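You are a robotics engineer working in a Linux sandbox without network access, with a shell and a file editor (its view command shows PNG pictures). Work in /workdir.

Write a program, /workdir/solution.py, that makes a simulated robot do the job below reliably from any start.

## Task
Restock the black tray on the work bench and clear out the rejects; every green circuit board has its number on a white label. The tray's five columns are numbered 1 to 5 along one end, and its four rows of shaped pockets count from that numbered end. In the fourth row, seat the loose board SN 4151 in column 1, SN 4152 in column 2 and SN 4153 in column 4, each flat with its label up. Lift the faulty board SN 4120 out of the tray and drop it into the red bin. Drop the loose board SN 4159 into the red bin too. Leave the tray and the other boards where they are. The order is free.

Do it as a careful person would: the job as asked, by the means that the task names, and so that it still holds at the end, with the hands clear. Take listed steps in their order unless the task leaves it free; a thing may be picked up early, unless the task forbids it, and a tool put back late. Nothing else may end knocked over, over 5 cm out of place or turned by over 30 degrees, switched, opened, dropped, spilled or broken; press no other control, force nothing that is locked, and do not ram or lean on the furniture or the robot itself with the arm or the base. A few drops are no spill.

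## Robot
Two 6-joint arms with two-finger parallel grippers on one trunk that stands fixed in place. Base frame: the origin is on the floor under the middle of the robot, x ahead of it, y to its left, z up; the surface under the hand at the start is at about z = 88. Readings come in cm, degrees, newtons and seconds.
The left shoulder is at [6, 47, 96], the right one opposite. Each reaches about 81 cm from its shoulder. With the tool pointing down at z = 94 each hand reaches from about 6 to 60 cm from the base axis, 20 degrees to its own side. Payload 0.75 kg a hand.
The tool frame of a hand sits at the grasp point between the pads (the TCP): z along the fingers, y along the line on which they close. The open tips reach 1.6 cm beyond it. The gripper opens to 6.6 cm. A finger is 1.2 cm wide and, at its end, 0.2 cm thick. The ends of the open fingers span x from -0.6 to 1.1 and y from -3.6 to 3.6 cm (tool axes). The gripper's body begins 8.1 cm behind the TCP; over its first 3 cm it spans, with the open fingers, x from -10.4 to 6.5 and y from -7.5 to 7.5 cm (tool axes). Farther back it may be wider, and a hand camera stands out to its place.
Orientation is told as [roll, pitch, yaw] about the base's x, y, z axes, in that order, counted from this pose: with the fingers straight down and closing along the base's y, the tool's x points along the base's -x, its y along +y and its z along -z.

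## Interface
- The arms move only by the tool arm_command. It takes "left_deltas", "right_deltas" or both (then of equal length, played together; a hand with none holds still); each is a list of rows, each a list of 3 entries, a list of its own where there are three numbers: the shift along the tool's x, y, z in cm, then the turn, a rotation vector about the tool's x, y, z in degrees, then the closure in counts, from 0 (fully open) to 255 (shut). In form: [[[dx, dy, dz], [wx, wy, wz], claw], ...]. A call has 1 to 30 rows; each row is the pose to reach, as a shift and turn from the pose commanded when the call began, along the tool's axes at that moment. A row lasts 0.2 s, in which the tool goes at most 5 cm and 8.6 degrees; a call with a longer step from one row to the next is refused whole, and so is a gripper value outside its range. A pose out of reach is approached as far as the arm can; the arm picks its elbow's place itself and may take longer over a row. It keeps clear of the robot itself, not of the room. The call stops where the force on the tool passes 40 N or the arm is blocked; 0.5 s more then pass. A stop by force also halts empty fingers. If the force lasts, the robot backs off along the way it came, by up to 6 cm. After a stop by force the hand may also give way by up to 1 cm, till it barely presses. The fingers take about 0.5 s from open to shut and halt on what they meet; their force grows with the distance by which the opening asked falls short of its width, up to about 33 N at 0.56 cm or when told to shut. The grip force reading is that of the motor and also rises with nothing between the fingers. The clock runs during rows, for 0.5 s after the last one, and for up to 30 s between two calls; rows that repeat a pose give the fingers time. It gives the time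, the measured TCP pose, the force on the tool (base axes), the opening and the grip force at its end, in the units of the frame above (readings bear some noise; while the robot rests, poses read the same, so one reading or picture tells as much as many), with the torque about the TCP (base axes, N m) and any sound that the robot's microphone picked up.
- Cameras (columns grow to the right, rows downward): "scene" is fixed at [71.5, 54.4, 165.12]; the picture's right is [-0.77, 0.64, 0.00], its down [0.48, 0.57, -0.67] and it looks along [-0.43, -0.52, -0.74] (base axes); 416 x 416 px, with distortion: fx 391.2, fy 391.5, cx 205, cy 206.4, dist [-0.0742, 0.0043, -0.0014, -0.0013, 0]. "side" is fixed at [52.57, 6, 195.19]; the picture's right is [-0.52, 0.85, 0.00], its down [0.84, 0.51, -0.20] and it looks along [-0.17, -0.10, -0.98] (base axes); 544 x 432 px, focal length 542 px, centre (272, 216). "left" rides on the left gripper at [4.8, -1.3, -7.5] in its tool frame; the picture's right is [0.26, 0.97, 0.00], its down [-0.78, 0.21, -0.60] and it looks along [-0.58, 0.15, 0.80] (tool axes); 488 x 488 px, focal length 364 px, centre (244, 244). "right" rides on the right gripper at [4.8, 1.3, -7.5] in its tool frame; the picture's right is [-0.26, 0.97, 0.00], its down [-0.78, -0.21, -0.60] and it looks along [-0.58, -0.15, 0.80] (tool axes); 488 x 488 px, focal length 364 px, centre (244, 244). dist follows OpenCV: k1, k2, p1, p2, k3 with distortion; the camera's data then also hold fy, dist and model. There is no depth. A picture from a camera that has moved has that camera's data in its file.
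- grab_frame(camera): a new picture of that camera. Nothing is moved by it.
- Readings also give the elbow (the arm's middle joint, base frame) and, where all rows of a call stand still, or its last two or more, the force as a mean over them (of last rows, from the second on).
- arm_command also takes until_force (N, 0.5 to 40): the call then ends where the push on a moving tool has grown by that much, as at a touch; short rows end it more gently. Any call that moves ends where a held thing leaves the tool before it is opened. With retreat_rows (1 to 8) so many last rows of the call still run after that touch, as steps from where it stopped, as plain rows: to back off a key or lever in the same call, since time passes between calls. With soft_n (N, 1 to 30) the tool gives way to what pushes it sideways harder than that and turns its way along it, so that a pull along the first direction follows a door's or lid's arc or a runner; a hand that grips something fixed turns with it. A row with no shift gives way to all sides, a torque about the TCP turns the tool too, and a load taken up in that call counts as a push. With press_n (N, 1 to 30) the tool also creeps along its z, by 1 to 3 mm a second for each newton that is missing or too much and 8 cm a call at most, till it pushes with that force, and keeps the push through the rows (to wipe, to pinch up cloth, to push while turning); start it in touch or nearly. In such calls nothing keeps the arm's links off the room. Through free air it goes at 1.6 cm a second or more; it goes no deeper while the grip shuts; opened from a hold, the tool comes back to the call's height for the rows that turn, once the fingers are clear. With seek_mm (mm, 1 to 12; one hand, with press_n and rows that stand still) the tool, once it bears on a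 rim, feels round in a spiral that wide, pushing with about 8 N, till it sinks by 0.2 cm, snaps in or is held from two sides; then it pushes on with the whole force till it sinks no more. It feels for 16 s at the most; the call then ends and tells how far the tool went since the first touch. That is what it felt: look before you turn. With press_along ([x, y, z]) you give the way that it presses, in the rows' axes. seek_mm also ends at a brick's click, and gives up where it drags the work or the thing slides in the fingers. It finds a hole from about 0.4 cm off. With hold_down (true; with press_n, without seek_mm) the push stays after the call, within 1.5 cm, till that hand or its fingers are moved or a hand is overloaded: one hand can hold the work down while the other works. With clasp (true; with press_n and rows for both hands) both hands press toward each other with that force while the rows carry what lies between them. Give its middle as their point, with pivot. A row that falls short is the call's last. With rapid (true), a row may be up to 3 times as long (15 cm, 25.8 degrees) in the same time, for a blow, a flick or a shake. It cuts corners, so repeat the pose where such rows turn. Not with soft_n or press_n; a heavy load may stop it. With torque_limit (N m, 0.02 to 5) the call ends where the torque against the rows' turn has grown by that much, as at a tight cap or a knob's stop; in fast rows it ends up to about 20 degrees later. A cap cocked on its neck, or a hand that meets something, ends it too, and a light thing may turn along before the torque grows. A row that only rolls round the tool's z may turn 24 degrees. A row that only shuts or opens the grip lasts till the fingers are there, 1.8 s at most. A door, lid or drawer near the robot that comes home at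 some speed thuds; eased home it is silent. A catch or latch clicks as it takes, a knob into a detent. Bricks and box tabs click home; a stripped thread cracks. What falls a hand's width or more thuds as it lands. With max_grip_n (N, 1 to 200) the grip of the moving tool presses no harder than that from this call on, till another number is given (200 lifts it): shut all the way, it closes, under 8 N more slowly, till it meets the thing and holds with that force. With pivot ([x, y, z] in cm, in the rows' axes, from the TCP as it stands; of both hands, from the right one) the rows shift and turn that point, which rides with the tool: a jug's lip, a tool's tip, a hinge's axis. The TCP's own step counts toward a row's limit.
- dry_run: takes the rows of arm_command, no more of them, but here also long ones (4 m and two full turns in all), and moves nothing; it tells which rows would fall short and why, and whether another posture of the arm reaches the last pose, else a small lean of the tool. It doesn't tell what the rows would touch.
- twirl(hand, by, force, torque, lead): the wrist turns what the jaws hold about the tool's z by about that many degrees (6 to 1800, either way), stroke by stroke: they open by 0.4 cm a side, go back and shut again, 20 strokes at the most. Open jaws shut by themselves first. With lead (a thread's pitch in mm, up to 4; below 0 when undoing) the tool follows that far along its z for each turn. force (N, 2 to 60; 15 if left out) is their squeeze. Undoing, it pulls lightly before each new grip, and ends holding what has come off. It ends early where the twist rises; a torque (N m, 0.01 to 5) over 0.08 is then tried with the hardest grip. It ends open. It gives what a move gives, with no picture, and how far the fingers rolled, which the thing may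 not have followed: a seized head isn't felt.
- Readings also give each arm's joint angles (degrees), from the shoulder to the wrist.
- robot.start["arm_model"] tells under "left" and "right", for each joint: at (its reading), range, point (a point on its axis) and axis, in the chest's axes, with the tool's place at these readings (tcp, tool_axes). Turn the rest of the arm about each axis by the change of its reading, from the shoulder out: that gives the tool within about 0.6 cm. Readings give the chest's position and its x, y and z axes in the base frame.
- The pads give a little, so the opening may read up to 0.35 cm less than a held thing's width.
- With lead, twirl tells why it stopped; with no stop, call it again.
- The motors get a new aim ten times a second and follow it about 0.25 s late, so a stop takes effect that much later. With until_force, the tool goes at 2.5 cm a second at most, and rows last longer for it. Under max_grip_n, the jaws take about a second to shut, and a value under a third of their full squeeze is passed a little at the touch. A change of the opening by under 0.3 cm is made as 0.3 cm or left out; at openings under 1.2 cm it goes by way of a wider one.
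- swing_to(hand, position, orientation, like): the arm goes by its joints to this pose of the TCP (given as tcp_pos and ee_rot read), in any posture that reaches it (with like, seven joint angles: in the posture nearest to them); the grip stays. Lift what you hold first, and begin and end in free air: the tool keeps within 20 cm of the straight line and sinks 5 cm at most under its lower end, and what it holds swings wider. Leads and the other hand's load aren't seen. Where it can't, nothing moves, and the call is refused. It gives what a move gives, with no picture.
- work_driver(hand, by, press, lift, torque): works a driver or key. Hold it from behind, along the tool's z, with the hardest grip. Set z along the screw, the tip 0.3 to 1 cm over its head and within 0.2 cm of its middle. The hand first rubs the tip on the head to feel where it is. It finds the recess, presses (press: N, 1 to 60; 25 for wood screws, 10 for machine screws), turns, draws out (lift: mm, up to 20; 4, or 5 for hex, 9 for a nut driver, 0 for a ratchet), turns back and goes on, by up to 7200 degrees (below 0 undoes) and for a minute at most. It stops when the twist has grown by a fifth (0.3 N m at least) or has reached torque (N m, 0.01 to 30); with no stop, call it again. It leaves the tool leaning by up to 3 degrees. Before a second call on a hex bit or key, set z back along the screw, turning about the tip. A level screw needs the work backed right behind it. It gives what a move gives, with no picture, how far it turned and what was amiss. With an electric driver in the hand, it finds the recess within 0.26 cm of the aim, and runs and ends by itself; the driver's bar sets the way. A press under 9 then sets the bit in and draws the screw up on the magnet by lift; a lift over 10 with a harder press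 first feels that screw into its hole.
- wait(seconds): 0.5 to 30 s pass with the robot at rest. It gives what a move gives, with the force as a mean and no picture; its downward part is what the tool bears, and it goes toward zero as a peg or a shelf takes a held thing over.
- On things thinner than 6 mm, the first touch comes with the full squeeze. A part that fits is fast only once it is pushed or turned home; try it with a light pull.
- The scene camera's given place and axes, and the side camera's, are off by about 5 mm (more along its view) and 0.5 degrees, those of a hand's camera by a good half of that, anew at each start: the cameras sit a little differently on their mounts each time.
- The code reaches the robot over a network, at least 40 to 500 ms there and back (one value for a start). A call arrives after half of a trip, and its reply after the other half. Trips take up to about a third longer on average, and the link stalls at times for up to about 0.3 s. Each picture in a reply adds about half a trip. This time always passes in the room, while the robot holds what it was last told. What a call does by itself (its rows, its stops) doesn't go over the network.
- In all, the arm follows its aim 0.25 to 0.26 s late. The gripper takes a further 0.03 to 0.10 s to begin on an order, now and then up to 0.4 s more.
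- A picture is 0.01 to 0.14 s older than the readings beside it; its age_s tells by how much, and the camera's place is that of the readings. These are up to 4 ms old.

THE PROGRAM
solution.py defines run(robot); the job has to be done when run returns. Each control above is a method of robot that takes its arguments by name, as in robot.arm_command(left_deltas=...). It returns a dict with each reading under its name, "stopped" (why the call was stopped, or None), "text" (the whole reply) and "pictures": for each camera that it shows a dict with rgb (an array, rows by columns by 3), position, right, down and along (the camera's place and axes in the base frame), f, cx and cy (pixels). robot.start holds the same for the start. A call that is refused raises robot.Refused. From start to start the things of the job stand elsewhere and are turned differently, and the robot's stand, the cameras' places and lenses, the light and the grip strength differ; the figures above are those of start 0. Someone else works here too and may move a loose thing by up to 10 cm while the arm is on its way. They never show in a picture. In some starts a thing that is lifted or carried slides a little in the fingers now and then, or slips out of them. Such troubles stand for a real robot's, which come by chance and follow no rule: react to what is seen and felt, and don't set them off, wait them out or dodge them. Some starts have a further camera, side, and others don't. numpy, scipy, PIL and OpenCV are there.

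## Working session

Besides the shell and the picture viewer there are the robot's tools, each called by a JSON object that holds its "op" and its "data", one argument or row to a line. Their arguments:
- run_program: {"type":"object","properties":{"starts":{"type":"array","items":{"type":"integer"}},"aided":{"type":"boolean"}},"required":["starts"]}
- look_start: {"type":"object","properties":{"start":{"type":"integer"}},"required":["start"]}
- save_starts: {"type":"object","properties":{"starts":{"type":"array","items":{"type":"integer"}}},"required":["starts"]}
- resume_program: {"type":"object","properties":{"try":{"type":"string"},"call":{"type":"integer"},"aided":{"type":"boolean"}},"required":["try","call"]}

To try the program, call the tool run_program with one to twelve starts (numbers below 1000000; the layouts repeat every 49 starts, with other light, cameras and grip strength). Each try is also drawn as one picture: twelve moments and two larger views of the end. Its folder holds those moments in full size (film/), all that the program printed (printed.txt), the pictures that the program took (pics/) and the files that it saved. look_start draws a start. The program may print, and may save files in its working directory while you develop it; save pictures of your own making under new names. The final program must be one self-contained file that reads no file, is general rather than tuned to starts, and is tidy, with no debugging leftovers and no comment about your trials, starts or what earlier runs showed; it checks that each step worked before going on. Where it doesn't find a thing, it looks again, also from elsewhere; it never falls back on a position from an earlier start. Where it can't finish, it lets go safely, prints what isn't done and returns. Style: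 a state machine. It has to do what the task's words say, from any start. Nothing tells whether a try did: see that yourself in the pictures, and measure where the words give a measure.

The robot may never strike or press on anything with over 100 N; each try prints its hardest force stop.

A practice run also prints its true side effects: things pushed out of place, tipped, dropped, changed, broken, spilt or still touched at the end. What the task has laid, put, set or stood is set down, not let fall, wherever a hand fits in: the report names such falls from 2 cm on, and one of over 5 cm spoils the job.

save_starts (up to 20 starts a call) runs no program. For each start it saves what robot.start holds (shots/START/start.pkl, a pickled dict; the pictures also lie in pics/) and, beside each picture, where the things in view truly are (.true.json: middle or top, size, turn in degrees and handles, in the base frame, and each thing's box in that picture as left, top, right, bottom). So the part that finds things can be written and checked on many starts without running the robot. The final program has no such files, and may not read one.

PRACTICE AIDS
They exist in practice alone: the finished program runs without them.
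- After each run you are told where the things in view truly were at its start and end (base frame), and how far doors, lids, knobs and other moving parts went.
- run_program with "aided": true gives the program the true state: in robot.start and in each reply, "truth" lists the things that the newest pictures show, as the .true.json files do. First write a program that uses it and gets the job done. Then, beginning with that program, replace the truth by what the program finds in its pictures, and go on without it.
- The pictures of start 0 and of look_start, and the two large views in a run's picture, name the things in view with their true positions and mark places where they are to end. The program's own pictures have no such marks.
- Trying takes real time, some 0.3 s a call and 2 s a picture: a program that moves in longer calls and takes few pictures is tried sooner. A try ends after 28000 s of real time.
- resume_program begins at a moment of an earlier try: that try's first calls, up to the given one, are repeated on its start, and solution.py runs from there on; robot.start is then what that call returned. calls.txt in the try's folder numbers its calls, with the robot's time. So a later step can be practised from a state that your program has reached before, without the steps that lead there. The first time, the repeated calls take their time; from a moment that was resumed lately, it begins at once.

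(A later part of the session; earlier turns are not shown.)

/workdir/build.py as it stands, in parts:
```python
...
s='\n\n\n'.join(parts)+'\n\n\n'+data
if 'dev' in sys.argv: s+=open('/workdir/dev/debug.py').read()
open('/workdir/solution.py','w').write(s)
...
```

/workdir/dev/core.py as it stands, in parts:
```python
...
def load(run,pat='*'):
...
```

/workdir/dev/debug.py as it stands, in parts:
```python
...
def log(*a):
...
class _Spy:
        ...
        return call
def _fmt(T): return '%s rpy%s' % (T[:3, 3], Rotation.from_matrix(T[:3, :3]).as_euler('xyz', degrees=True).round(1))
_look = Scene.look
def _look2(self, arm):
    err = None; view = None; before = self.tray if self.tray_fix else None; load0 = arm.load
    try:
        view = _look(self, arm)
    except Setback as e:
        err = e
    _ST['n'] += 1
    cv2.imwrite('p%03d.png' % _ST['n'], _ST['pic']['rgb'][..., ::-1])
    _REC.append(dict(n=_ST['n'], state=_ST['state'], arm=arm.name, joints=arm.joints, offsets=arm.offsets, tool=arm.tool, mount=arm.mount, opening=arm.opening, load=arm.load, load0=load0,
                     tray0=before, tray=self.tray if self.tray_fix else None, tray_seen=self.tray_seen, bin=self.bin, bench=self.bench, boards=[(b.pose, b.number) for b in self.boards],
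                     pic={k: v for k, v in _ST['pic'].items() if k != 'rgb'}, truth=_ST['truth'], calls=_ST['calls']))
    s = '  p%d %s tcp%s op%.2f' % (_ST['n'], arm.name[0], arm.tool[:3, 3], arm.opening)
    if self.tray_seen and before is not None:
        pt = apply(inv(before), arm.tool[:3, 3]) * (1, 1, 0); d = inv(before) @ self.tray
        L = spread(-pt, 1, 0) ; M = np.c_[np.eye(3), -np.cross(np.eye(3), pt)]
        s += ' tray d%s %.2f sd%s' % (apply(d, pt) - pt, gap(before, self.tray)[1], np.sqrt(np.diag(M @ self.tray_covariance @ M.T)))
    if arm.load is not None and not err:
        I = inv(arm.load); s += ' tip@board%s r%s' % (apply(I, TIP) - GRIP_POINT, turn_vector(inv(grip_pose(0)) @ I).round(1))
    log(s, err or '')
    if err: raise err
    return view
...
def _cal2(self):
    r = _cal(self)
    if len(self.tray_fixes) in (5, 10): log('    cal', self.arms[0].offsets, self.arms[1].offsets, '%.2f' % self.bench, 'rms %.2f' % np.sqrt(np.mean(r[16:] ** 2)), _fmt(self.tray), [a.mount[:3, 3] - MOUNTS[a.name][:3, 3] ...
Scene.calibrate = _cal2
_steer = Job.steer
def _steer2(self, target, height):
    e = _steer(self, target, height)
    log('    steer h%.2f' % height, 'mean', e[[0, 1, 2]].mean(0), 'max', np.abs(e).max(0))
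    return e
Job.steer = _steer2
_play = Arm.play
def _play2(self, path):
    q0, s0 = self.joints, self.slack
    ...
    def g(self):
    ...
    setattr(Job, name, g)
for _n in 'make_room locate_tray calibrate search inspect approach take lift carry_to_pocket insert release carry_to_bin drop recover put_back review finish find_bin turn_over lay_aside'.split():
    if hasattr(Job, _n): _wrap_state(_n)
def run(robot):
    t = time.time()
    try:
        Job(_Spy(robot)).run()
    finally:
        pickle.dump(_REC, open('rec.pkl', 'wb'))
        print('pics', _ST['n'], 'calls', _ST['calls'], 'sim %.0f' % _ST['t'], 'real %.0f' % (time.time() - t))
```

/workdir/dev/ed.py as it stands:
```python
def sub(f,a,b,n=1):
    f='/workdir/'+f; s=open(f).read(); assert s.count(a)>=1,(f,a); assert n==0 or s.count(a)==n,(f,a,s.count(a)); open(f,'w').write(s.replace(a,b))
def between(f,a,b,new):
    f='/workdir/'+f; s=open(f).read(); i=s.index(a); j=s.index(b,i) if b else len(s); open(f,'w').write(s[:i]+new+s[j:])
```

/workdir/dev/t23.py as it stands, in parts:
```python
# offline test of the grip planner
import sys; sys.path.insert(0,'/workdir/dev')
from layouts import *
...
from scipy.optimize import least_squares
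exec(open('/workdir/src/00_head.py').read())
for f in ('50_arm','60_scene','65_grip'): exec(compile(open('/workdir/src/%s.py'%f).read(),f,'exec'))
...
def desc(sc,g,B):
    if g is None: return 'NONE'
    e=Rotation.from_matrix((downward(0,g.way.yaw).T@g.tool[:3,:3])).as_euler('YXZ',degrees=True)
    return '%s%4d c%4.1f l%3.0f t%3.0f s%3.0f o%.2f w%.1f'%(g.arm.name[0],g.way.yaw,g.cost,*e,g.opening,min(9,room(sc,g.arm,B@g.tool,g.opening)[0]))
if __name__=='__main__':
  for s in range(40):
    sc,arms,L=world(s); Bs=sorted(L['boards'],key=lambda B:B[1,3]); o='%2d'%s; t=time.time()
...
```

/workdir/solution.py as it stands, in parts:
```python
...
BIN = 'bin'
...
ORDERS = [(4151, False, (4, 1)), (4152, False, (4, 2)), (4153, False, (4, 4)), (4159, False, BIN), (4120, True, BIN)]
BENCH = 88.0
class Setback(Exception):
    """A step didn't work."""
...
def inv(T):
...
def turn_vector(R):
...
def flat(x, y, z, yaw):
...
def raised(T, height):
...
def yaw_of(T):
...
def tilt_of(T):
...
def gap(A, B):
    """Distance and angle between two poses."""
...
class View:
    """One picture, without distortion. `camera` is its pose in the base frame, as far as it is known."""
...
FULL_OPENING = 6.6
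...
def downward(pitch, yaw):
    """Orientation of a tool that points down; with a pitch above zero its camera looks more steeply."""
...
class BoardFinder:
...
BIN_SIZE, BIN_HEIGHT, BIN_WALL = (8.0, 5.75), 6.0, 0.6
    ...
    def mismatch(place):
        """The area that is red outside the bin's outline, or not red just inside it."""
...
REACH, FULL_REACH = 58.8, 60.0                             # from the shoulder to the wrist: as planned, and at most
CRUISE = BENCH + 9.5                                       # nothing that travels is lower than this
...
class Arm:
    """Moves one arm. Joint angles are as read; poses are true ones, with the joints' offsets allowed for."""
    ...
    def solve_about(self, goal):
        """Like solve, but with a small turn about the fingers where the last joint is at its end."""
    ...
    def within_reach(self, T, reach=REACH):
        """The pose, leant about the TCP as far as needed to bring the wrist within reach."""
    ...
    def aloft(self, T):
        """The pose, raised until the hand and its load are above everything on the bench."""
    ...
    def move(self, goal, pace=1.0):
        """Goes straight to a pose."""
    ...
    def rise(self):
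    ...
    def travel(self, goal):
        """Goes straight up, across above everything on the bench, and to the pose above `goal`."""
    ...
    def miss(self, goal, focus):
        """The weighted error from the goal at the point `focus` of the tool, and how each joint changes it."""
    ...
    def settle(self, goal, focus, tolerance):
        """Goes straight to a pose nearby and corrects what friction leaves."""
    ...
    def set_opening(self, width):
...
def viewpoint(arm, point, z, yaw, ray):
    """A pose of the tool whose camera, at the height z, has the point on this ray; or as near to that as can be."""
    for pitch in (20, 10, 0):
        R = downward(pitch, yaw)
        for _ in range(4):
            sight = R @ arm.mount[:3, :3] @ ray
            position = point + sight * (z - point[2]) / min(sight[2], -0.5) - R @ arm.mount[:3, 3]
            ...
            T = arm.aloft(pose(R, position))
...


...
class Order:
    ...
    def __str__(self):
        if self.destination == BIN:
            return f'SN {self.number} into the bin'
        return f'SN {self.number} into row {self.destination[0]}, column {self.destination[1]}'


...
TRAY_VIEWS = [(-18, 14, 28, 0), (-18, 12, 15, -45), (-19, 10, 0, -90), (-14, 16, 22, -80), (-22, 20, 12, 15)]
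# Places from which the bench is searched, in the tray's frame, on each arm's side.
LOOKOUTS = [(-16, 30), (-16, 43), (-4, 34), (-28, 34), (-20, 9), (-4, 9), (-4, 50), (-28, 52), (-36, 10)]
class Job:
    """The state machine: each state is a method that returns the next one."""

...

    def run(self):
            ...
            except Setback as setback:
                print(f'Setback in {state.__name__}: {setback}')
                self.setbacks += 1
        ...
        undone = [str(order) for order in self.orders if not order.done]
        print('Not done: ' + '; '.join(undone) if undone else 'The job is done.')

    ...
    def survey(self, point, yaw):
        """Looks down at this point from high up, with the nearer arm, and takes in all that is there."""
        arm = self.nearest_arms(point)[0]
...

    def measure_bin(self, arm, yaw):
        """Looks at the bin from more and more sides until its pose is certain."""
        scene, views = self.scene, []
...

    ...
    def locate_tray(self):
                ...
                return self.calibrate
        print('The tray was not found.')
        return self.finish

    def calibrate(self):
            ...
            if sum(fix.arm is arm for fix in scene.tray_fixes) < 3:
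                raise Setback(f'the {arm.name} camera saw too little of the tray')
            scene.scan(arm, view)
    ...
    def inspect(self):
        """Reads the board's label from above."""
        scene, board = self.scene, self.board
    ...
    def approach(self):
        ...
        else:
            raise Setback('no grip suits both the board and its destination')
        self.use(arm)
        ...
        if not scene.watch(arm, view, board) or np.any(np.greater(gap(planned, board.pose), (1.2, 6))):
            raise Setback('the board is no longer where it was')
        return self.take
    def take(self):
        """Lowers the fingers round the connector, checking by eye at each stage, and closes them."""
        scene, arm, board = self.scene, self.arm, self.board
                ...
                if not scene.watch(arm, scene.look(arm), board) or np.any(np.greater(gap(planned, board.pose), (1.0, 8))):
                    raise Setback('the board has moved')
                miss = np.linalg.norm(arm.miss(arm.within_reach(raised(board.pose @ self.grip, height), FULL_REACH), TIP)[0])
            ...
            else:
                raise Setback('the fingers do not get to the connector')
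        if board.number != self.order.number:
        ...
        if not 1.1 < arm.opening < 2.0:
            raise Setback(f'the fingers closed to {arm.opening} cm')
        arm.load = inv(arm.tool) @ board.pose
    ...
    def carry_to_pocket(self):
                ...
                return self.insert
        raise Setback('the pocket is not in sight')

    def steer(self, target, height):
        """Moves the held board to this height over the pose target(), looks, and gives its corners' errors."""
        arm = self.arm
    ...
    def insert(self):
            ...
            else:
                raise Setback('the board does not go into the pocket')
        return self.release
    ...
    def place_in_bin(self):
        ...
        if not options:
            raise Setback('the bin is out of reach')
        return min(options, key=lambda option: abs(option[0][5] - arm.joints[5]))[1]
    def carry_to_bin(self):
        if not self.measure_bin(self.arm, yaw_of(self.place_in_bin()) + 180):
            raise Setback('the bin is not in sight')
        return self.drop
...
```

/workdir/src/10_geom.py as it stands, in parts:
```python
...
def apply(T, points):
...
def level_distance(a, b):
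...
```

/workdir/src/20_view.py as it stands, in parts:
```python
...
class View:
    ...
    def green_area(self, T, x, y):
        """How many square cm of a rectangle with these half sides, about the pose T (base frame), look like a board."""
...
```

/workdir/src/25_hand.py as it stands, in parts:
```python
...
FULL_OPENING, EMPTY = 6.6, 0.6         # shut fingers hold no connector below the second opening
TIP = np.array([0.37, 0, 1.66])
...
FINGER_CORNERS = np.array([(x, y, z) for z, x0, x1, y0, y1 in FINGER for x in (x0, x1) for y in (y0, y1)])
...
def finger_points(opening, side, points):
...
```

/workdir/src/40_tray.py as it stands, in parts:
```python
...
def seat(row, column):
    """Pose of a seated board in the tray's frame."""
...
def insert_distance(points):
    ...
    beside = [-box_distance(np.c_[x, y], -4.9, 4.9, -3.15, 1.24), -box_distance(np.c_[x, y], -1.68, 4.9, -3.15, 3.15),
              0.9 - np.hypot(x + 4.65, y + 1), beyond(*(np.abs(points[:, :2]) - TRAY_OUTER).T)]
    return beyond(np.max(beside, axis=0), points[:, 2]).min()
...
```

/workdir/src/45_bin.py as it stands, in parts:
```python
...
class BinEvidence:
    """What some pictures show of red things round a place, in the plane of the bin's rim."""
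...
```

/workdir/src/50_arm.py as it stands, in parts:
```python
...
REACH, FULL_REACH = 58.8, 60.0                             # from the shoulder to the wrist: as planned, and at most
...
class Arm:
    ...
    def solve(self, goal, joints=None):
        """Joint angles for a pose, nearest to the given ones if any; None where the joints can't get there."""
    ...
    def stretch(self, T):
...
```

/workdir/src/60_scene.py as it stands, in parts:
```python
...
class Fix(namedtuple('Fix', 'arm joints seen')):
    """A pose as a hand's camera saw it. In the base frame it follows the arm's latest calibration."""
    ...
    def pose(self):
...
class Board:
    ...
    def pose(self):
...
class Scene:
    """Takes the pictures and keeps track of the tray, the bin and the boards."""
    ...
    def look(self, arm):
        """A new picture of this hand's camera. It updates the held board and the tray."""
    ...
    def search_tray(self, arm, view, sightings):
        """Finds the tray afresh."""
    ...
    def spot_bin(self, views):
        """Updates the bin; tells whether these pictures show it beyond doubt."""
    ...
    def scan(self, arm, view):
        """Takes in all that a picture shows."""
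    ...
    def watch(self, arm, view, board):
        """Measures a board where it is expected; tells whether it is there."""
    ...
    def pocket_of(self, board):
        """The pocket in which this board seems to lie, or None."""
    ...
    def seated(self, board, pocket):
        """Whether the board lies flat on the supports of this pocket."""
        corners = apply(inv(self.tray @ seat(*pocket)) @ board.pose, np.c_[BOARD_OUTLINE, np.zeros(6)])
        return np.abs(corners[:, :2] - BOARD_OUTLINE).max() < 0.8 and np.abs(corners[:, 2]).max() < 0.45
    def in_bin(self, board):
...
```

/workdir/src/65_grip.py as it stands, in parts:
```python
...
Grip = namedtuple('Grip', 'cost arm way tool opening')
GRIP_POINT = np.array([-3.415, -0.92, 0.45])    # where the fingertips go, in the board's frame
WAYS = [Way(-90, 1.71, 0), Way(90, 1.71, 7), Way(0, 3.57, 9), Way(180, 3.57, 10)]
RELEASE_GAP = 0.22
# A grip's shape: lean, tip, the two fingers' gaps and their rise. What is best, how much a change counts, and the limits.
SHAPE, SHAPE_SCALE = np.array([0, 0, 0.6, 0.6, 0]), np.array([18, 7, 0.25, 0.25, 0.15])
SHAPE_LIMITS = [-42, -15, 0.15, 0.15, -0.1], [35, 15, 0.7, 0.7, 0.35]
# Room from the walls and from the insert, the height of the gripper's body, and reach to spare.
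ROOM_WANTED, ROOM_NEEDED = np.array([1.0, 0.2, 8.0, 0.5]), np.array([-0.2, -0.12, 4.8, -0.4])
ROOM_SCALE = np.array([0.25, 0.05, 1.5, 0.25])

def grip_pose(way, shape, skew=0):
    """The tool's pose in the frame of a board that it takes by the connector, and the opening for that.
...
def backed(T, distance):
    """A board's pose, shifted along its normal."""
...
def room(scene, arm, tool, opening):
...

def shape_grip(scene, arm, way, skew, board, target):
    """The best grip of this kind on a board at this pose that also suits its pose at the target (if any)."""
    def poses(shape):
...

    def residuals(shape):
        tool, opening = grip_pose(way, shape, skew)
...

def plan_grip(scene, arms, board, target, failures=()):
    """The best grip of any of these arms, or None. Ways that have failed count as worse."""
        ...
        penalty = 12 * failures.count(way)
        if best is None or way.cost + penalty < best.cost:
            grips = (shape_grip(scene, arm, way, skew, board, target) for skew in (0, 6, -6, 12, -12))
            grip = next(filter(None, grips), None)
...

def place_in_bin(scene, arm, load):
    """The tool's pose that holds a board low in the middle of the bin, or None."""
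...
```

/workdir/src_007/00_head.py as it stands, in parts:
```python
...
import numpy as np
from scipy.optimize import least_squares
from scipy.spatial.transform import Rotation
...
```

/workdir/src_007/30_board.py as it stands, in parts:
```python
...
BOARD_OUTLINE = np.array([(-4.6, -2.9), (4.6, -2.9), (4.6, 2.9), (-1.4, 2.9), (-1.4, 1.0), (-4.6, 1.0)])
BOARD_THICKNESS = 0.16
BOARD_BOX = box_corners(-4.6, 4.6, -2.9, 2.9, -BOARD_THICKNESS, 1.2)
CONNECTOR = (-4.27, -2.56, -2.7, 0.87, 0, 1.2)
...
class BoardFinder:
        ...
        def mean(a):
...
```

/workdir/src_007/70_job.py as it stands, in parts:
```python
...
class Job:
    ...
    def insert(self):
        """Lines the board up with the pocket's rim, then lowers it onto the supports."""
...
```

```bash
cd /workdir && cat > /tmp/e.py <<'EOF'
import sys; sys.path.insert(0,'/workdir/dev')
from ed import *
f='src/65_grip.py'
between(f,'    def residuals(shape):','def plan_grip(','''    def cost(shape):
        tool, opening = grip_pose(way, shape, skew)
        tips = apply(tool, [finger_points(opening, side, FINGER_CORNERS[:4]) for side in (-1, 1)])[..., 2]
        lacking = [np.maximum(ROOM_WANTED - room(scene, arm, *needed), 0) / ROOM_SCALE for needed in poses(shape)]
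        faults = np.r_[(shape - SHAPE) / SHAPE_SCALE, max(0.15 - tips.min(), 0) / 0.05,
                       max(tips.mean(axis=1).max() - 0.75, 0) / 0.05, np.concatenate(lacking)]
        return way.cost + (skew / 7) ** 2 + faults @ faults
    shape = SHAPE
    for size in (1, -0.5):
        simplex = shape - size * np.vstack([np.zeros(5), np.diag(SHAPE_SCALE * (1, -1, 1, 1, -1))])
        shape = minimize(cost, shape, method='Nelder-Mead', bounds=SHAPE_LIMITS,
                         options={'initial_simplex': simplex, 'xatol': 0.5, 'fatol': 0.03, 'maxfev': 200}).x
    if all(np.all(room(scene, arm, T, opening) > ROOM_NEEDED) and arm.solve(T) is not None for T, opening in poses(shape)):
        return Grip(cost(shape), arm, way, *grip_pose(way, shape, skew))
    return None


''')
sub(f,"SHAPE_LIMITS = [-42, -15, 0.15, 0.15, -0.1], [35, 15, 0.7, 0.7, 0.35]","SHAPE_LIMITS = [(-42, 35), (-15, 15), (0.15, 0.7), (0.15, 0.7), (-0.1, 0.35)]")
sub(f,"np.array([18, 7, 0.25, 0.25, 0.15])","np.array([18, 7, 0.25, 0.25, 0.1])")
sub(f,"np.array([1.0, 0.2, 8.0, 0.5])","np.array([1.0, 0.12, 8.0, 0.5])")
sub(f,"np.array([0.25, 0.05, 1.5, 0.25])","np.array([0.25, 0.06, 1.5, 0.25])")
sub(f,"        if best is None or way.cost + penalty < best.cost:\n","        near = all(arm.stretch(T @ grip_pose(way, SHAPE)[0]) < REACH + 14 for T in (board, board if target is None else target))\n        if near and (best is None or way.cost + penalty < best.cost):\n")
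sub('src/00_head.py',"import least_squares","import least_squares, minimize")
sub('dev/t23.py',"import least_squares","import least_squares, minimize")
sub('dev/t23.py',"return '%s%4d c%4.1f l%3.0f t%3.0f s%3.0f o%.2f w%.1f'%(g.arm.name[0],g.way.yaw,g.cost,*e,g.opening,min(9,room(sc,g.arm,B@g.tool,g.opening)[0]))",
"tip=apply(g.tool,TIP)-GRIP_POINT\n    return '%s%4d c%4.1f l%3.0f t%3.0f o%.2f a%5.2f r%4.2f w%.1f'%(g.arm.name[0],g.way.yaw,g.cost,*e[:2],g.opening,tip[0]+tip[1],tip[2],min(9,room(sc,g.arm,B@g.tool,g.opening)[0]))")
sub('dev/t23.py',"for s in range(40):","for s in [0,4,5,6,10,13,14,15,23,31,32,36]:")
EOF
python3 /tmp/e.py; python3 dev/t23.py; python3 -c "import scipy; print(scipy.__version__)"
```

```text
 0 | r -90 c 0.0 l  0 t  0 o2.91 a 0.00 r-0.00 w9.0 | r -90 c 0.0 l  0 t  0 o2.91 a 0.00 r-0.00 w1.8 | l -90 c 5.1 l -0 t 12 o2.73 a 0.04 r0.01 w0.7 | l -90 c 5.1 l  0 t 12 o2.72 a 0.04 r0.01 w0.7 | l -90 c 1.6 l  8 t  2 o2.75 a 0.12 r0.03 w3.2 0.5s
 4 | r -90 c 0.0 l  0 t  0 o2.91 a 0.00 r-0.00 w9.0 | r -90 c 0.0 l  0 t  0 o2.91 a 0.00 r-0.00 w1.3 | l -90 c 1.3 l  5 t  5 o2.96 a 0.01 r0.01 w0.8 | l -90 c 2.2 l -9 t  8 o2.91 a 0.01 r0.01 w0.9 | l -90 c 1.6 l  8 t  2 o2.75 a 0.12 r0.03 w3.2 0.4s
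 5 | r -90 c 0.0 l  0 t  0 o2.91 a 0.00 r-0.00 w4.9 | r -90 c 3.2 l-16 t  6 o2.89 a-0.00 r0.03 w0.9 | l -90 c 0.1 l  3 t  1 o2.91 a 0.00 r0.00 w1.0 | l -90 c 7.8 l 12 t 11 o2.61 a 0.07 r0.05 w0.6 | l -90 c 1.6 l  8 t  2 o2.75 a 0.12 r0.03 w3.2 0.5s
 6 | r -90 c 0.0 l  0 t  0 o2.91 a 0.00 r-0.00 w9.0 | r -90 c 0.1 l  4 t -0 o2.93 a-0.00 r-0.00 w1.2 | l -90 c 2.6 l-19 t -2 o2.98 a 0.02 r0.01 w1.4 | l -90 c 0.0 l  0 t  0 o2.91 a 0.00 r-0.00 w2.4 | l -90 c 3.1 l  1 t -2 o2.63 a 0.20 r-0.00 w3.0 0.5s
10 | r -90 c 0.0 l  0 t  0 o2.91 a 0.00 r-0.00 w4.4 | r -90 c 0.0 l  0 t  0 o2.91 a 0.00 r-0.00 w1.2 | l -90 c18.0 l-26 t  9 o2.51 a 0.09 r0.12 w0.5 | l -90 c 5.1 l  0 t 12 o2.72 a 0.04 r0.01 w0.7 | l -90 c 3.8 l -5 t  0 o2.46 a 0.22 r0.03 w2.9 7.2s
13 | r -90 c 0.0 l  0 t  0 o2.91 a 0.00 r-0.00 w9.0 | r -90 c 0.0 l  0 t  0 o2.91 a 0.00 r-0.00 w1.2 | l -90 c 3.5 l  6 t  7 o2.97 a-0.04 r0.02 w0.6 | l -90 c 3.5 l -7 t 10 o2.84 a 0.00 r0.03 w0.8 | l -90 c 1.6 l  8 t  2 o2.75 a 0.12 r0.03 w3.2 0.4s
14 | r -90 c 0.0 l  0 t  0 o2.91 a 0.00 r-0.00 w5.9 | r -90 c 0.0 l  0 t  0 o2.91 a 0.00 r-0.00 w1.2 | l -90 c 0.0 l -3 t -0 o2.91 a 0.00 r0.00 w1.8 | l -90 c 7.0 l -4 t 12 o2.61 a 0.07 r0.02 w0.7 | l -90 c 1.6 l  8 t  3 o2.74 a 0.13 r0.02 w3.2 0.5s
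15 | r -90 c 0.0 l  0 t  0 o2.91 a 0.00 r-0.00 w9.0 | r -90 c 2.9 l  0 t  0 o3.16 a 0.00 r-0.00 w3.5 | l -90 c 5.1 l -0 t 12 o2.73 a 0.04 r0.01 w0.7 | l -90 c 5.1 l  0 t 12 o2.72 a 0.04 r0.01 w0.7 | l -90 c 1.6 l  8 t  2 o2.75 a 0.12 r0.03 w3.2 0.7s
23 | r -90 c 0.0 l  0 t  0 o2.91 a 0.00 r-0.00 w5.9 | r -90 c 0.0 l  0 t  0 o2.91 a 0.00 r-0.00 w1.8 | l -90 c 0.0 l  0 t  0 o2.91 a 0.00 r-0.00 w1.5 | l   0 c 9.2 l  7 t  0 o4.76 a-0.00 r0.00 w1.0 | l -90 c 1.6 l  8 t  2 o2.75 a 0.12 r0.03 w3.2 0.6s
31 | r -90 c 0.0 l  0 t  0 o2.91 a 0.00 r-0.00 w4.8 | r -90 c 0.0 l  0 t  0 o2.91 a 0.00 r-0.00 w1.2 | l -90 c12.4 l-19 t 10 o2.55 a 0.08 r0.09 w0.6 | l -90 c 5.1 l  0 t 12 o2.72 a 0.04 r0.01 w0.7 | l -90 c 2.1 l -0 t  6 o2.85 a 0.06 r0.05 w3.2 6.8s
32 | r -90 c 0.0 l  0 t  0 o2.91 a 0.00 r-0.00 w3.4 | r -90 c 0.0 l  0 t  0 o2.91 a 0.00 r-0.00 w1.9 | l -90 c 2.1 l-18 t -1 o2.95 a-0.01 r-0.00 w3.0 | l -90 c 0.0 l  0 t  0 o2.91 a 0.00 r-0.00 w2.8 | l -90 c 2.7 l  2 t -1 o2.61 a 0.17 r0.00 w3.1 0.4s
36 | r -90 c 0.0 l  0 t  0 o2.91 a 0.00 r-0.00 w5.5 | r -90 c 0.0 l  0 t  0 o2.91 a 0.00 r-0.00 w1.2 | l -90 c16.0 l 11 t  7 o3.04 a-0.05 r0.00 w0.0 | l   0 c 9.1 l  6 t -0 o4.77 a 0.01 r-0.00 w1.0 | l -90 c 1.6 l  8 t  2 o2.75 a 0.12 r0.03 w3.2 1.1s
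1.16.1
```

```bash
cd /workdir && cat > /tmp/e.py <<'EOF'
import sys; sys.path.insert(0,'/workdir/dev')
from ed import *
f='src/65_grip.py'
between(f,'def shape_grip(','def place_in_bin(','''def shape_grip(scene, arm, way, board, target):
    """The best grip of this way on a board at this pose that also suits its pose at the target (if any); or None."""
    def poses(shape, skew=0):
        tool, opening = grip_pose(way, shape, skew)
        needed = [(board @ tool, opening)]
        if tilt_of(board) > 8:
            needed.append((backed(board, 2.8) @ tool, opening))
        if target is not None:
            held = grip_pose(way, (shape[0], 0.45 * shape[1], 0, 0, shape[4]))[0]
            needed.append((raised(target, 1.2) @ held, way.width + 2 * RELEASE_GAP))
        return needed

    def cost(shape):
        tool, opening = grip_pose(way, shape)
        tips = apply(tool, [finger_points(opening, side, FINGER_CORNERS[:4]) for side in (-1, 1)])[..., 2]
        lacking = [np.maximum(ROOM_WANTED - room(scene, arm, *needed), 0) / ROOM_SCALE for needed in poses(shape)]
        faults = np.r_[(shape - SHAPE) / SHAPE_SCALE, max(0.15 - tips.min(), 0) / 0.05,
                       max(tips.mean(axis=1).max() - 0.75, 0) / 0.05, np.concatenate(lacking)]
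        return way.cost + faults @ faults
    shape = SHAPE
    for size in (1, -0.5):
        simplex = shape - size * np.vstack([np.zeros(5), np.diag(SHAPE_SCALE * (1, -1, 1, 1, -1))])
        shape = minimize(cost, shape, method='Nelder-Mead', bounds=SHAPE_LIMITS,
                         options={'initial_simplex': simplex, 'xatol': 0.5, 'fatol': 0.03, 'maxfev': 200}).x
    for skew in (0, 6, -6, 12, -12):        # helps where the last joint is at its end
        if all(np.all(room(scene, arm, T, width) > ROOM_NEEDED) and arm.solve(T) is not None for T, width in poses(shape, skew)):
            return Grip(cost(shape) + (skew / 7) ** 2, arm, way, *grip_pose(way, shape, skew))
    return None


def plan_grip(scene, arms, board, target, failures=()):
    """The best grip of any of these arms, or None. Ways that have failed count as worse."""
    best = None
    for way, arm in itertools.product(WAYS, arms):
        penalty = 12 * failures.count(way)
        near = all(arm.stretch(T @ grip_pose(way, SHAPE)[0]) < REACH + 14 for T in (board, target) if T is not None)
        if near and (best is None or way.cost + penalty < best.cost):
            grip = shape_grip(scene, arm, way, board, target)
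            if grip and (best is None or grip.cost + penalty < best.cost):
                best = grip._replace(cost=grip.cost + penalty)
    return best


''')
sub('src/40_tray.py',"0.9 - np.hypot(x + 4.65, y + 1)","0.8 - np.hypot(x + 4.65, y + 1)")
EOF
python3 /tmp/e.py; python3 dev/t23.py | cut -c1-3,100-
cat > src/70_job.py <<'EOF'
# ---------------------------------------------------------------- views

# Rays of a hand's camera that pass the fingers, and that also pass a held board.
ABOVE_FINGERS, BESIDE_LOAD = (0, -0.38, 1), (-0.3, -0.45, 1)
# Poses that show the fingers against the bench: x, y on the arm's own side, pitch, and yaw toward that side.
BACKDROPS = [(32, 42, 0, 0), (30, 44, 20, 35), (25, 48, 20, 0), (34, 36, 20, -35), (36, 52, 10, 60), (24, 36, 10, -20)]
# Views of the tray that calibrate an arm: x and height in the tray's frame, pitch and yaw.
TRAY_VIEWS = [(-18, 14, 28, 0), (-18, 12, 15, -45), (-19, 10, 0, -90), (-14, 16, 22, -80), (-22, 20, 12, 15),
              (-20, 16, 20, -25), (-16, 13, 10, -65), (-22, 12, 10, 0)]
# Places from which the bench is searched, in the tray's frame, on each arm's side.
LOOKOUTS = [(-16, 30), (-16, 43), (-4, 34), (-28, 34), (-20, 9), (-4, 9), (-4, 50), (-28, 52), (-36, 10)]
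# Views round the place where a board was last: shift in x and y, and yaw.
TRAIL = [(0, 0, -90), (0, 0, 0), (0, 0, 70), (0, 9, -90), (0, -9, -90), (9, 0, 0), (-9, 0, 0)]


def viewpoint(arm, point, z, yaw, ray):
    """A pose of the tool whose camera, at the height z, has the point on this ray; or as near to that as can be."""
    for pitch in (20, 10, 0):
        R = downward(pitch, yaw)
        for _ in range(4):
            sight = R @ arm.mount[:3, :3] @ ray
            position = point + sight * (z - point[2]) / min(sight[2], -0.5) - R @ arm.mount[:3, 3]
            out = (position - arm.shoulder) * (1, 1, 0)
            position += out * (np.clip(np.linalg.norm(out), 22, 62) / np.linalg.norm(out) - 1)
            T = arm.aloft(pose(R, position))
            R = T[:3, :3]
        if arm.solve_about(T) is not None:
            break
    return T


# ---------------------------------------------------------------- the job

MAX_TRIES, MAX_VISITS, MAX_SETBACKS = 10, 3, 30
NEARBY = 14.0


class Order:
    def __init__(self, number, from_tray, destination):
        self.number, self.from_tray, self.destination = number, from_tray, destination
        self.done = self.reviewed = False
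        self.board = self.home = self.lost_at = None
        self.tries, self.failures = 0, []

    def __str__(self):
        if self.destination == BIN:
            return f'SN {self.number} into the bin'
        return f'SN {self.number} into row {self.destination[0]}, column {self.destination[1]}'


class Job:
    """The state machine: each state is a method that returns the next one."""

    def __init__(self, robot):
        self.arms = [Arm(robot, 'left'), Arm(robot, 'right')]
        self.scene = Scene(robot, self.arms)
        self.orders = [Order(*order) for order in ORDERS]
        self.arm = self.order = self.board = self.grip = None
        self.preview = None                     # the tray as it was seen from above the pocket
        self.lookouts = []                      # views still to be taken of the whole bench,
        self.trail, self.trail_at = [], None    # and round the place where a board was lost
        self.setbacks, self.mishaps, self.calibrated = 0, 0, False

    def run(self):
        state = self.make_room
        while state:
            try:
                state = state()
            except Setback as setback:
                print(f'Setback in {state.__name__}: {setback}')
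                self.setbacks += 1
                state = self.recover if self.setbacks < MAX_SETBACKS + 5 else None
        undone = [str(order) for order in self.orders if not order.done]
        print('Not done: ' + '; '.join(undone) if undone else 'The job is done.')

    # -- helpers

    def park(self, arm):
        arm.travel(pose(downward(0, 0), (32, arm.side * 42, BENCH + 23)))

    def use(self, arm):
        """Makes this arm the working one; the other gets out of its way. Both keep above all known boards."""
        tops = [apply(board.pose, BOARD_BOX)[:, 2].max() for board in self.scene.boards if not board.missing]
        for each in self.arms:
            each.cruise = max([CRUISE - 2] + tops) + 2
        if self.arm not in (None, arm):
            self.park(self.arm)
        self.arm = arm
        return arm

    def nearest_arm(self, point):
        return min(self.arms, key=lambda arm: np.linalg.norm(arm.shoulder - point))

    def look_from(self, arm, T):
        self.use(arm).travel(T)
        return self.scene.look(arm)

    def look_at(self, arm, point, z, yaw):
        """A picture of this point from the height z, with the fingers out of the way if they are empty."""
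        self.use(arm).rise()
        if arm.load is None:
            arm.set_opening(FULL_OPENING)
        return self.look_from(arm, viewpoint(arm, point, z, yaw, ABOVE_FINGERS if arm.load is None else BESIDE_LOAD))

    def survey(self, point, yaw, height=33):
        """Looks down at this point from high up, with the nearer arm, and takes in all that is there."""
        arm = self.nearest_arm(point)
        self.scene.scan(arm, self.look_at(arm, point, self.scene.bench + height, yaw))

    def measure_bin(self, arm, yaw=0):
        """Looks at the bin from more and more sides until its pose is certain."""
        scene, views = self.scene, []
        for offset, height in ((0, 32), (-90, 32), (70, 32), (-45, 37)):
            views.append(self.look_at(arm, scene.bin[:3, 3] + (0, 0, BIN_HEIGHT), scene.bench + height, yaw + offset))
            if scene.spot_bin(views):
                return True
        return False

    def start_trail(self, point):
        self.trail_at = np.array([point[0], point[1], self.scene.bench + 3])
        self.trail = list(TRAIL)

    def lose(self, point):
        """The board has left the fingers above this point; what lay round there has to be seen anew."""
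        scene, self.arm.load = self.scene, None
        scene.boards = [board for board in scene.boards if level_distance(board.place, point) > NEARBY]
        self.order.lost_at = point
        self.start_trail(point)

    def open_orders(self):
        return [order for order in self.orders if not order.done and order.tries < MAX_TRIES]

    def seat_of(self, order):
        return None if order.destination == BIN else self.scene.tray @ seat(*order.destination)

    # -- states: getting ready

    def make_room(self):
        for arm in self.arms:
            arm.set_opening(FULL_OPENING)
            self.park(arm)
        return self.check_cameras

    def check_cameras(self):
        """Finds each camera's place on its hand."""
        for arm in self.arms:
            for x, y, pitch, yaw in BACKDROPS:
                if arm in self.scene.open_views:
                    arm.travel(pose(downward(pitch, arm.side * yaw), (x, arm.side * y, BENCH + 23)))
                    self.scene.look(arm)
        return self.locate_tray

    def locate_tray(self):
        for x, y, yaw in itertools.product((32, 42), (10, -10, 25, -25), (0, -40)):
            arm = self.arms[y < 0]
            view = self.look_from(arm, pose(downward(10, yaw), (x, y, BENCH + 27)))
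            self.scene.search_tray(arm, view, self.scene.search(view))
            if self.scene.tray_seen:
                return self.calibrate
        print('The tray was not found.')
        return self.finish

    def calibrate(self):
        """Shows the tray to each arm in several postures, then looks over both sides of the bench."""
        scene = self.scene
        for arm in sorted(self.arms, key=lambda arm: arm is not self.arm):
            for x, height, pitch, yaw in TRAY_VIEWS:
                if sum(fix.arm is arm for fix in scene.tray_fixes) < 5:
                    view = self.look_from(arm, pose(downward(pitch, yaw), apply(scene.tray, (x, 3 + 9 * arm.side, height))))
                    if not scene.tray_seen:
                        scene.search_tray(arm, view, scene.search(view))
                    if scene.tray_seen:
                        scene.tray_fixes.append(scene.tray_fix)
                        scene.calibrate()
            if sum(fix.arm is arm for fix in scene.tray_fixes) < 3 and self.setbacks < 3:
                raise Setback(f'the {arm.name} camera saw too little of the tray')
        self.calibrated = True
        self.lookouts = [(apply(scene.tray, (x, side * y, 0)), yaw)
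                         for yaw in (0, -50) for x, y in LOOKOUTS for side in (1, -1)]
        side = self.arm.side
        for y in (33 * side, -33 * side, -11 * side):
            self.survey(apply(scene.tray, (-14, y, 0)), 0)
        return self.choose

    # -- states: finding the next board

    def urgency(self, board, orders):
        """How soon this board deserves a close look (least first); None if it doesn't."""
        scene, place = self.scene, board.place
        if board.visits >= MAX_VISITS or board.number not in [None] + [order.number for order in orders]:
            return None
        pocket = scene.pocket_of(board)
        if self.trail:
            away = level_distance(place, self.trail_at)
            return away if away < NEARBY and not (board.missing or board.visits or pocket and self.trail == TRAIL[1:]) else None
        if board.number is None and not any(o.lost_at is not None and level_distance(o.lost_at, place) < NEARBY for o in orders):
            if scene.in_bin(board) or pocket and not any(order.from_tray or pocket == order.destination for order in orders):
                return None
        arm = self.nearest_arm(place)
        return 100 * (pocket is not None) + 60 * (arm is not self.arm) + 150 * board.missing + level_distance(place, arm.shoulder)

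    def choose(self):
        scene, orders = self.scene, self.open_orders()
        if not orders:
            return self.review
        if not scene.bin_sure and self.lookouts and not self.trail:
            return self.search
        ranked = [(urgency, board) for board in scene.boards if (urgency := self.urgency(board, orders)) is not None]
        if ranked and self.trail != TRAIL:
            self.board = min(ranked, key=lambda entry: entry[0])[1]
            return self.inspect
        return self.seek if self.trail else self.search if self.lookouts else self.review

    def seek(self):
        """Looks round the place where a board was lost."""
        x, y, yaw = self.trail.pop(0)
        self.survey(self.trail_at + (x, y, 0), yaw, 28)
        return self.choose

    def search(self):
        """Looks over another part of the bench, or again at a bin that was seen only in part."""
        scene = self.scene
        if scene.bin is not None and not scene.bin_sure:
            if self.measure_bin(self.nearest_arm(scene.bin[:3, 3])):
                return self.choose
            scene.bin = None
        self.survey(*self.lookouts.pop(0))
        return self.choose

    def inspect(self):
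        """Reads the board's label from above."""
        scene, board = self.scene, self.board
        arm = self.use(self.nearest_arm(board.place))
        yaw = yaw_of(board.pose) - 90 + (0, 30, -30)[board.visits]
        board.visits += 1
        view = self.look_at(arm, board.place, arm.cruise + 10.3, yaw)
        if not scene.watch(arm, view, board):
            board.missing = True
            scene.scan(arm, view)
            if board.missing and board.visits == 1 and not self.trail:
                self.start_trail(board.place)
            return self.choose
        order = next((order for order in self.open_orders() if order.number == board.number), None)
        if order is None:
            return self.choose
        self.order, self.trail, board.visits = order, [], 0
        order.board, order.from_tray, order.lost_at = board, False, None
        scene.boards = [other for other in scene.boards if other.number != order.number] + [board]
        order.done = scene.in_bin(board) if order.destination == BIN else scene.seated(board, order.destination)
        return self.choose if order.done else self.prepare

    # -- states: picking

    def prepare(self):
        """Looks at the board's destination while the hand is still empty, and chooses the arm and the grip."""
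        scene, order, arms = self.scene, self.order, self.arms
        order.tries += 1
        if order.destination == BIN:
            if scene.bin is None or not self.measure_bin(self.nearest_arm(scene.bin[:3, 3])):
                raise Setback('the bin is not in sight')
            arms = [arm for arm in arms if place_in_bin(scene, arm, inv(grip_pose(WAYS[0], SHAPE)[0])) is not None]
        self.grip = plan_grip(scene, arms, self.board.pose, self.seat_of(order), order.failures)
        if self.grip is None:
            order.tries += 2
            raise Setback('no grip suits both the board and its destination')
        if order.destination != BIN:
            self.view_pocket(self.grip.arm, self.grip.tool)
            view = self.look_from(self.arm, self.seat_of(order) @ self.grip.tool)
            self.preview = scene.tray_fix, scene.tray_covariance
            if scene.pocket_of(self.board) != order.destination and level_distance(self.board.place, self.seat_of(order)[:3, 3]) > 9:
                if view.green_area(self.seat_of(order), 4.2, 2.5) > 5:
                    scene.scan(self.arm, view)
                    raise Setback('the pocket is not empty')
        return self.approach

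    def view_pocket(self, arm, hold):
        """Measures the tray from above the order's pocket; `hold` is the tool's pose in the board's frame."""
        for height, offset in ((13, 0), (17, 25), (21, -25)):
            target = self.seat_of(self.order)
            view = self.look_at(arm, target[:3, 3], CRUISE + height, yaw_of(target @ hold) + 180 + offset)
            if not self.scene.tray_seen:
                self.scene.search_tray(arm, view, self.scene.search(view))
            if self.scene.tray_seen:
                return
        raise Setback('the pocket is not in sight')

    def approach(self):
        """Brings the fingers over the connector."""
        board, planned = self.board, self.board.pose
        arm = self.use(self.grip.arm)
        arm.set_opening(self.grip.opening)
        view = self.look_from(arm, backed(planned, 2.8) @ self.grip.tool)
        if not self.scene.watch(arm, view, board) or np.any(np.greater(gap(planned, board.pose), (1.2, 9))):
            raise Setback('the board is no longer where it was')
        return self.take

    def take(self):
        """Lowers the fingers round the connector, checking by eye at each stage, and closes them."""
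        scene, arm, board, order, grip = self.scene, self.arm, self.board, self.order, self.grip
        planned = board.pose
        order.failures.append(grip.way)
        for distance, tolerance in ((2.8, 0.5), (1.1, 0.16), (0, 0.2)):
            for attempt in range(5):
                arm.settle(backed(board.pose, distance) @ grip.tool, TIP, tolerance / 2)
                if not scene.watch(arm, scene.look(arm), board) or np.any(np.greater(gap(planned, board.pose), (1.2, 10))):
                    if distance > 1:
                        order.failures.pop()
                    raise Setback('the board has moved')
                error = arm.miss(arm.within_reach(backed(board.pose, distance) @ grip.tool, FULL_REACH), TIP)[0]
                if np.linalg.norm(error) < tolerance * (1 + 0.25 * attempt):
                    break
            else:
                raise Setback('the fingers do not get to the connector')
        if order.home is None:
            order.home = board.pose
        arm.set_opening(0)
        if abs(arm.opening - grip.way.width) > 0.5:
            raise Setback(f'the fingers closed to {arm.opening} cm')
        order.failures.pop()
        scene.boards.remove(board)
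        arm.load, self.mishaps = inv(arm.tool) @ board.pose, 0
        return self.lift

    def lift(self):
        arm = self.arm
        if apply(arm.tool @ arm.load, BOARD_BOX)[:, 2].min() < CRUISE - 2:
            arm.move(raised(arm.tool, 2), 0.3)
        self.scene.look(arm)
        return self.carry_to_bin if self.order.destination == BIN else self.carry_to_pocket

    # -- states: seating

    def carry_to_pocket(self):
        scene, arm = self.scene, self.arm
        if self.mishaps:
            self.view_pocket(arm, inv(arm.load))
        else:
            scene.tray_fix, scene.tray_covariance = self.preview
        self.use(arm).travel(self.seat_of(self.order) @ inv(arm.load))
        if not self.mishaps:
            scene.tray_fix, scene.tray_covariance = self.preview
        scene.look(arm)
        return self.insert

    def steer(self, target, height, tolerance):
        """Moves the held board to this height over the pose target(), looks, and gives its corners' errors."""
        arm = self.arm
        arm.settle(raised(target(), height) @ inv(arm.load), arm.load[:3, 3], tolerance)
        self.scene.look(arm)
        return apply(inv(raised(target(), height)) @ arm.tool @ arm.load, BOARD_CORNERS) - BOARD_CORNERS

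    def insert(self):
        """Lines the board up with the pocket's rim, then lowers it as far as the fingers have room."""
        scene, arm, opening = self.scene, self.arm, self.grip.way.width + 2 * RELEASE_GAP

        def target():
            return self.seat_of(self.order) @ flat(0.08, 0, 0, 0)
        for lowest in np.arange(-0.05, 1.0, 0.1):
            if np.all(room(scene, arm, raised(target(), lowest) @ inv(arm.load), opening) > ROOM_NEEDED - (0, 0.03, 1, 1)):
                break
        else:
            self.mishaps = MAX_MISHAPS
            raise Setback('the board is held in a way that does not suit the pocket')
        stages = [(3.2, 0.5, 0.6, 0.3), (1.8, 0.1, 0.35, 0.08), (0.7, 0.45, 0.4, 0.2), (lowest, 0.5, 0.3, 0.15)]
        for height, sideways, upright, tolerance in stages:
            for attempt in range(0 if height < lowest else 6 if height > 1 else 2):
                errors = np.abs(self.steer(target, height, tolerance))
                if errors[:, :2].max() < sideways + 0.02 * attempt and errors[:, 2].max() < upright + 0.05 * attempt:
                    break
                if attempt == (5 if height > 1 else 1):
                    raise Setback('the board does not go into the pocket')
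        return self.release

    def let_go(self, gap_each_side):
        """Opens the fingers a little and lifts them clear."""
        arm = self.arm
        self.board.fix = Fix(arm, arm.joints, inv(arm.mount) @ arm.load)
        self.scene.boards.append(self.board)
        arm.load = None
        arm.set_opening(self.grip.way.width + 2 * gap_each_side)
        arm.move(raised(arm.tool, 2), 0.3)
        arm.rise()

    def release(self):
        scene, arm = self.scene, self.arm
        self.let_go(RELEASE_GAP)
        if not scene.watch(arm, scene.look(arm), self.board) or not scene.seated(self.board, self.order.destination):
            raise Setback('the board is not seen to be seated')
        self.order.done = True
        return self.choose

    # -- states: discarding

    def place_in_bin(self):
        goal = place_in_bin(self.scene, self.arm, self.arm.load)
        if goal is None:
            raise Setback('the bin is out of reach')
        return goal

    def carry_to_bin(self):
        scene, arm = self.scene, self.arm
        if not bin_is_at(self.look_from(arm, self.place_in_bin()), scene.bin):
            if not self.measure_bin(arm, yaw_of(arm.tool) + 180):
                raise Setback('the bin is not in sight')
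            arm.travel(self.place_in_bin())
        return self.drop

    def drop(self):
        scene, arm = self.scene, self.arm
        arm.settle(self.place_in_bin(), TIP, 0.5)
        self.let_go(0.5)
        scene.boards.remove(self.board)
        if scene.look(arm).green_area(raised(scene.bin, 1), *BIN_INNER) < 8:
            self.lose(scene.bin[:3, 3])
            raise Setback('the board is not seen in the bin')
        self.order.done = True
        return self.choose

    # -- states: trouble and the end

    def recover(self):
        arm = self.arm
        if arm is None:
            return self.make_room if self.setbacks < 3 else None
        if arm.load is not None and arm.opening < EMPTY:
            self.lose(apply(arm.tool, arm.load[:3, 3]))
        if arm.load is not None:
            self.mishaps += 1
            return self.lift if self.mishaps < MAX_MISHAPS and self.setbacks < MAX_SETBACKS else self.put_back
        if arm.claw == 255:
            arm.set_opening(max(arm.opening + 0.6, 2.2))
        arm.move(arm.within_reach(raised(arm.tool, 3)), 0.5)
        arm.rise()
        if self.setbacks >= MAX_SETBACKS:
            return self.finish
        return self.choose if self.calibrated else self.locate_tray

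    def put_back(self):
        """Sets the board down where it first lay; if that fails too, lets it go from as low as the hand gets."""
        arm, home = self.arm, self.order.home
        if self.mishaps <= MAX_MISHAPS + 1:
            self.use(arm).travel(home @ inv(arm.load))
            for height in (1.8, 0.1):
                arm.settle(raised(home, height) @ inv(arm.load), arm.load[:3, 3], 0.2)
        self.let_go(RELEASE_GAP)
        return self.choose if self.setbacks < MAX_SETBACKS else self.finish

    def review(self):
        """Looks once more at each seated board."""
        for order in self.orders:
            if order.done and order.destination != BIN and not order.reviewed and order.tries < MAX_TRIES:
                order.done, order.reviewed, self.board = False, True, order.board
                return self.inspect
        return self.finish

    def finish(self):
        if self.arm:
            self.park(self.arm)
        return None


def run(robot):
    Job(robot).run()
EOF
cat > /tmp/e.py <<'EOF'
import sys; sys.path.insert(0,'/workdir/dev')
from ed import *
sub('src/70_job.py',"MAX_TRIES, MAX_VISITS, MAX_SETBACKS = 10, 3, 30","MAX_TRIES, MAX_VISITS, MAX_MISHAPS, MAX_SETBACKS = 10, 3, 3, 30")
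sub('src/30_board.py',"BOARD_THICKNESS = 0.16\n","BOARD_CORNERS = np.c_[BOARD_OUTLINE, np.zeros(6)]\nBOARD_THICKNESS = 0.16\n")
sub('src/60_scene.py',"np.c_[BOARD_OUTLINE, np.zeros(6)]","BOARD_CORNERS")
f='dev/debug.py'
sub(f,"I = inv(arm.load); s += ' tip@board%s r%s' % (apply(I, TIP) - GRIP_POINT, turn_vector(inv(grip_pose(0)) @ I).round(1))","I = inv(arm.load); s += ' tip@board%s r%s' % (apply(I, TIP) - GRIP_POINT, _rel(I))")
sub(f,"turn_vector(inv(grip_pose(0)) @ I).round(1))","_rel(I))")
sub(f,"def _fmt(T)","def _rel(I):\n    w = min(WAYS, key=lambda w: gap(pose(downward(0, w.yaw)), I)[1]); return '%d%s' % (w.yaw, turn_vector(downward(0, w.yaw).T @ I[:3, :3]).round(1))\ndef _fmt(T)")
sub(f,"def _steer2(self, target, height):\n    e = _steer(self, target, height)","def _steer2(self, target, height, tol):\n    e = _steer(self, target, height, tol)")
sub(f,"if len(self.tray_fixes) in (5, 10):","if r is not None and len(self.tray_fixes) in (5, 10):")
between(f,"for _n in 'make_room","    if hasattr(Job, _n)","for _n in 'make_room check_cameras locate_tray calibrate seek search inspect prepare approach take lift carry_to_pocket insert release carry_to_bin drop recover put_back review finish turn_over lay_aside'.split():\n")
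sub(f,"_play = Arm.play\n","""_plan = plan_grip
def plan_grip(scene, arms, board, target, *a):
    g = _plan(scene, arms, board, target, *a)
    log('    grip', g and (g.arm.name, g.way.yaw, round(g.cost, 1), round(g.opening, 2), apply(g.tool, TIP) - GRIP_POINT, _rel(g.tool), room(scene, g.arm, board @ g.tool, g.opening)))
    return g
_fm = fit_mount
def fit_mount(views, mount):
    m = _fm(views, mount); log('    mount', len(views), m if m is None else (m[:3, 3] - mount[:3, 3], turn_vector(inv(mount) @ m))); return m
_ga = View.green_area
def _ga2(self, *a):
    r = _ga(self, *a); log('    green %.1f' % r); return r
View.green_area = _ga2
_bia = bin_is_at
def bin_is_at(view, T):
    e = BinEvidence([view], T[2, 3], T[:2, 3]); r = _bia(view, T); log('    bin_is_at', r, e.red_area, e.mismatch((*T[:2, 3], yaw_of(T)))); return r
_play = Arm.play
""")
sub(f,"        Job(_Spy(robot)).run()\n","        Job(_Spy(robot)).run()\n    except Exception:\n        log(traceback.format_exc()); print(traceback.format_exc()[-600:])\n")
EOF
python3 /tmp/e.py; python3 build.py dev; python3 -m pyflakes solution.py 2>&1 | head
```

```text
 0 8 | l -90 c 5.1 l -0 t 12 o2.73 a 0.04 r0.01 w0.7 | l -90 c 5.1 l  0 t 12 o2.72 a 0.04 r0.01 w0.7 | l -90 c 3.6 l  0 t  0 o2.46 a 0.22 r0.00 w3.3 0.4s
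 4 3 | l -90 c 1.3 l  5 t  5 o2.96 a 0.01 r0.01 w0.8 | l -90 c 2.2 l -9 t  8 o2.91 a 0.01 r0.01 w0.9 | l -90 c 3.6 l  0 t  0 o2.46 a 0.22 r0.00 w3.3 0.4s
 5  | l -90 c 0.1 l  3 t  1 o2.91 a 0.00 r0.00 w1.0 | l -90 c 7.8 l 12 t 11 o2.61 a 0.07 r0.05 w0.6 | l -90 c 3.6 l  0 t  0 o2.46 a 0.22 r0.00 w3.3 0.5s
 6 2 | l -90 c 2.6 l-19 t -2 o2.98 a 0.02 r0.01 w1.4 | l -90 c 0.0 l  0 t  0 o2.91 a 0.00 r-0.00 w2.4 | l -90 c 3.6 l -2 t -0 o2.47 a 0.23 r0.00 w3.2 0.4s
10 2 | l -90 c18.0 l-26 t  9 o2.51 a 0.09 r0.12 w0.5 | l -90 c 5.1 l  0 t 12 o2.72 a 0.04 r0.01 w0.7 | l -90 c 3.8 l -5 t  0 o2.47 a 0.22 r0.03 w2.9 1.4s
13 2 | l -90 c 3.5 l  6 t  7 o2.97 a-0.04 r0.02 w0.6 | l -90 c 3.5 l -7 t 10 o2.84 a 0.00 r0.03 w0.8 | l -90 c 3.6 l  0 t  0 o2.46 a 0.22 r0.00 w3.3 0.4s
14 2 | l -90 c 0.0 l -3 t -0 o2.91 a 0.00 r0.00 w1.8 | l -90 c 7.0 l -4 t 12 o2.61 a 0.07 r0.02 w0.7 | l -90 c 3.6 l  0 t  0 o2.46 a 0.22 r0.00 w3.3 0.5s
15 5 | l -90 c 5.1 l -0 t 12 o2.73 a 0.04 r0.01 w0.7 | l -90 c 5.1 l  0 t 12 o2.72 a 0.04 r0.01 w0.7 | l -90 c 3.6 l  0 t  0 o2.46 a 0.22 r0.00 w3.3 0.4s
23 8 | l -90 c 0.0 l  0 t  0 o2.91 a 0.00 r-0.00 w1.5 | l   0 c 9.2 l  7 t  0 o4.76 a-0.00 r0.00 w1.0 | l -90 c 3.6 l  0 t  0 o2.46 a 0.22 r0.00 w3.3 0.5s
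31 2 | l -90 c12.4 l-19 t 10 o2.55 a 0.08 r0.09 w0.6 | l -90 c 5.1 l  0 t 12 o2.72 a 0.04 r0.01 w0.7 | l -90 c 4.0 l -1 t  7 o2.62 a 0.14 r0.05 w3.1 1.7s
32 9 | l -90 c 2.1 l-18 t -1 o2.95 a-0.01 r-0.00 w3.0 | l -90 c 0.0 l  0 t  0 o2.91 a 0.00 r-0.00 w2.8 | l -90 c 5.2 l -2 t  4 o2.63 a 0.14 r0.13 w3.2 0.4s
36 2 | l -90 c16.0 l 11 t  7 o3.04 a-0.05 r0.00 w0.0 | l   0 c 9.1 l  6 t -0 o4.77 a 0.01 r-0.00 w1.0 | l -90 c 3.6 l  0 t  0 o2.46 a 0.22 r0.00 w3.3 0.9s
1819 lines
python3.13: No module named pyflakes
```

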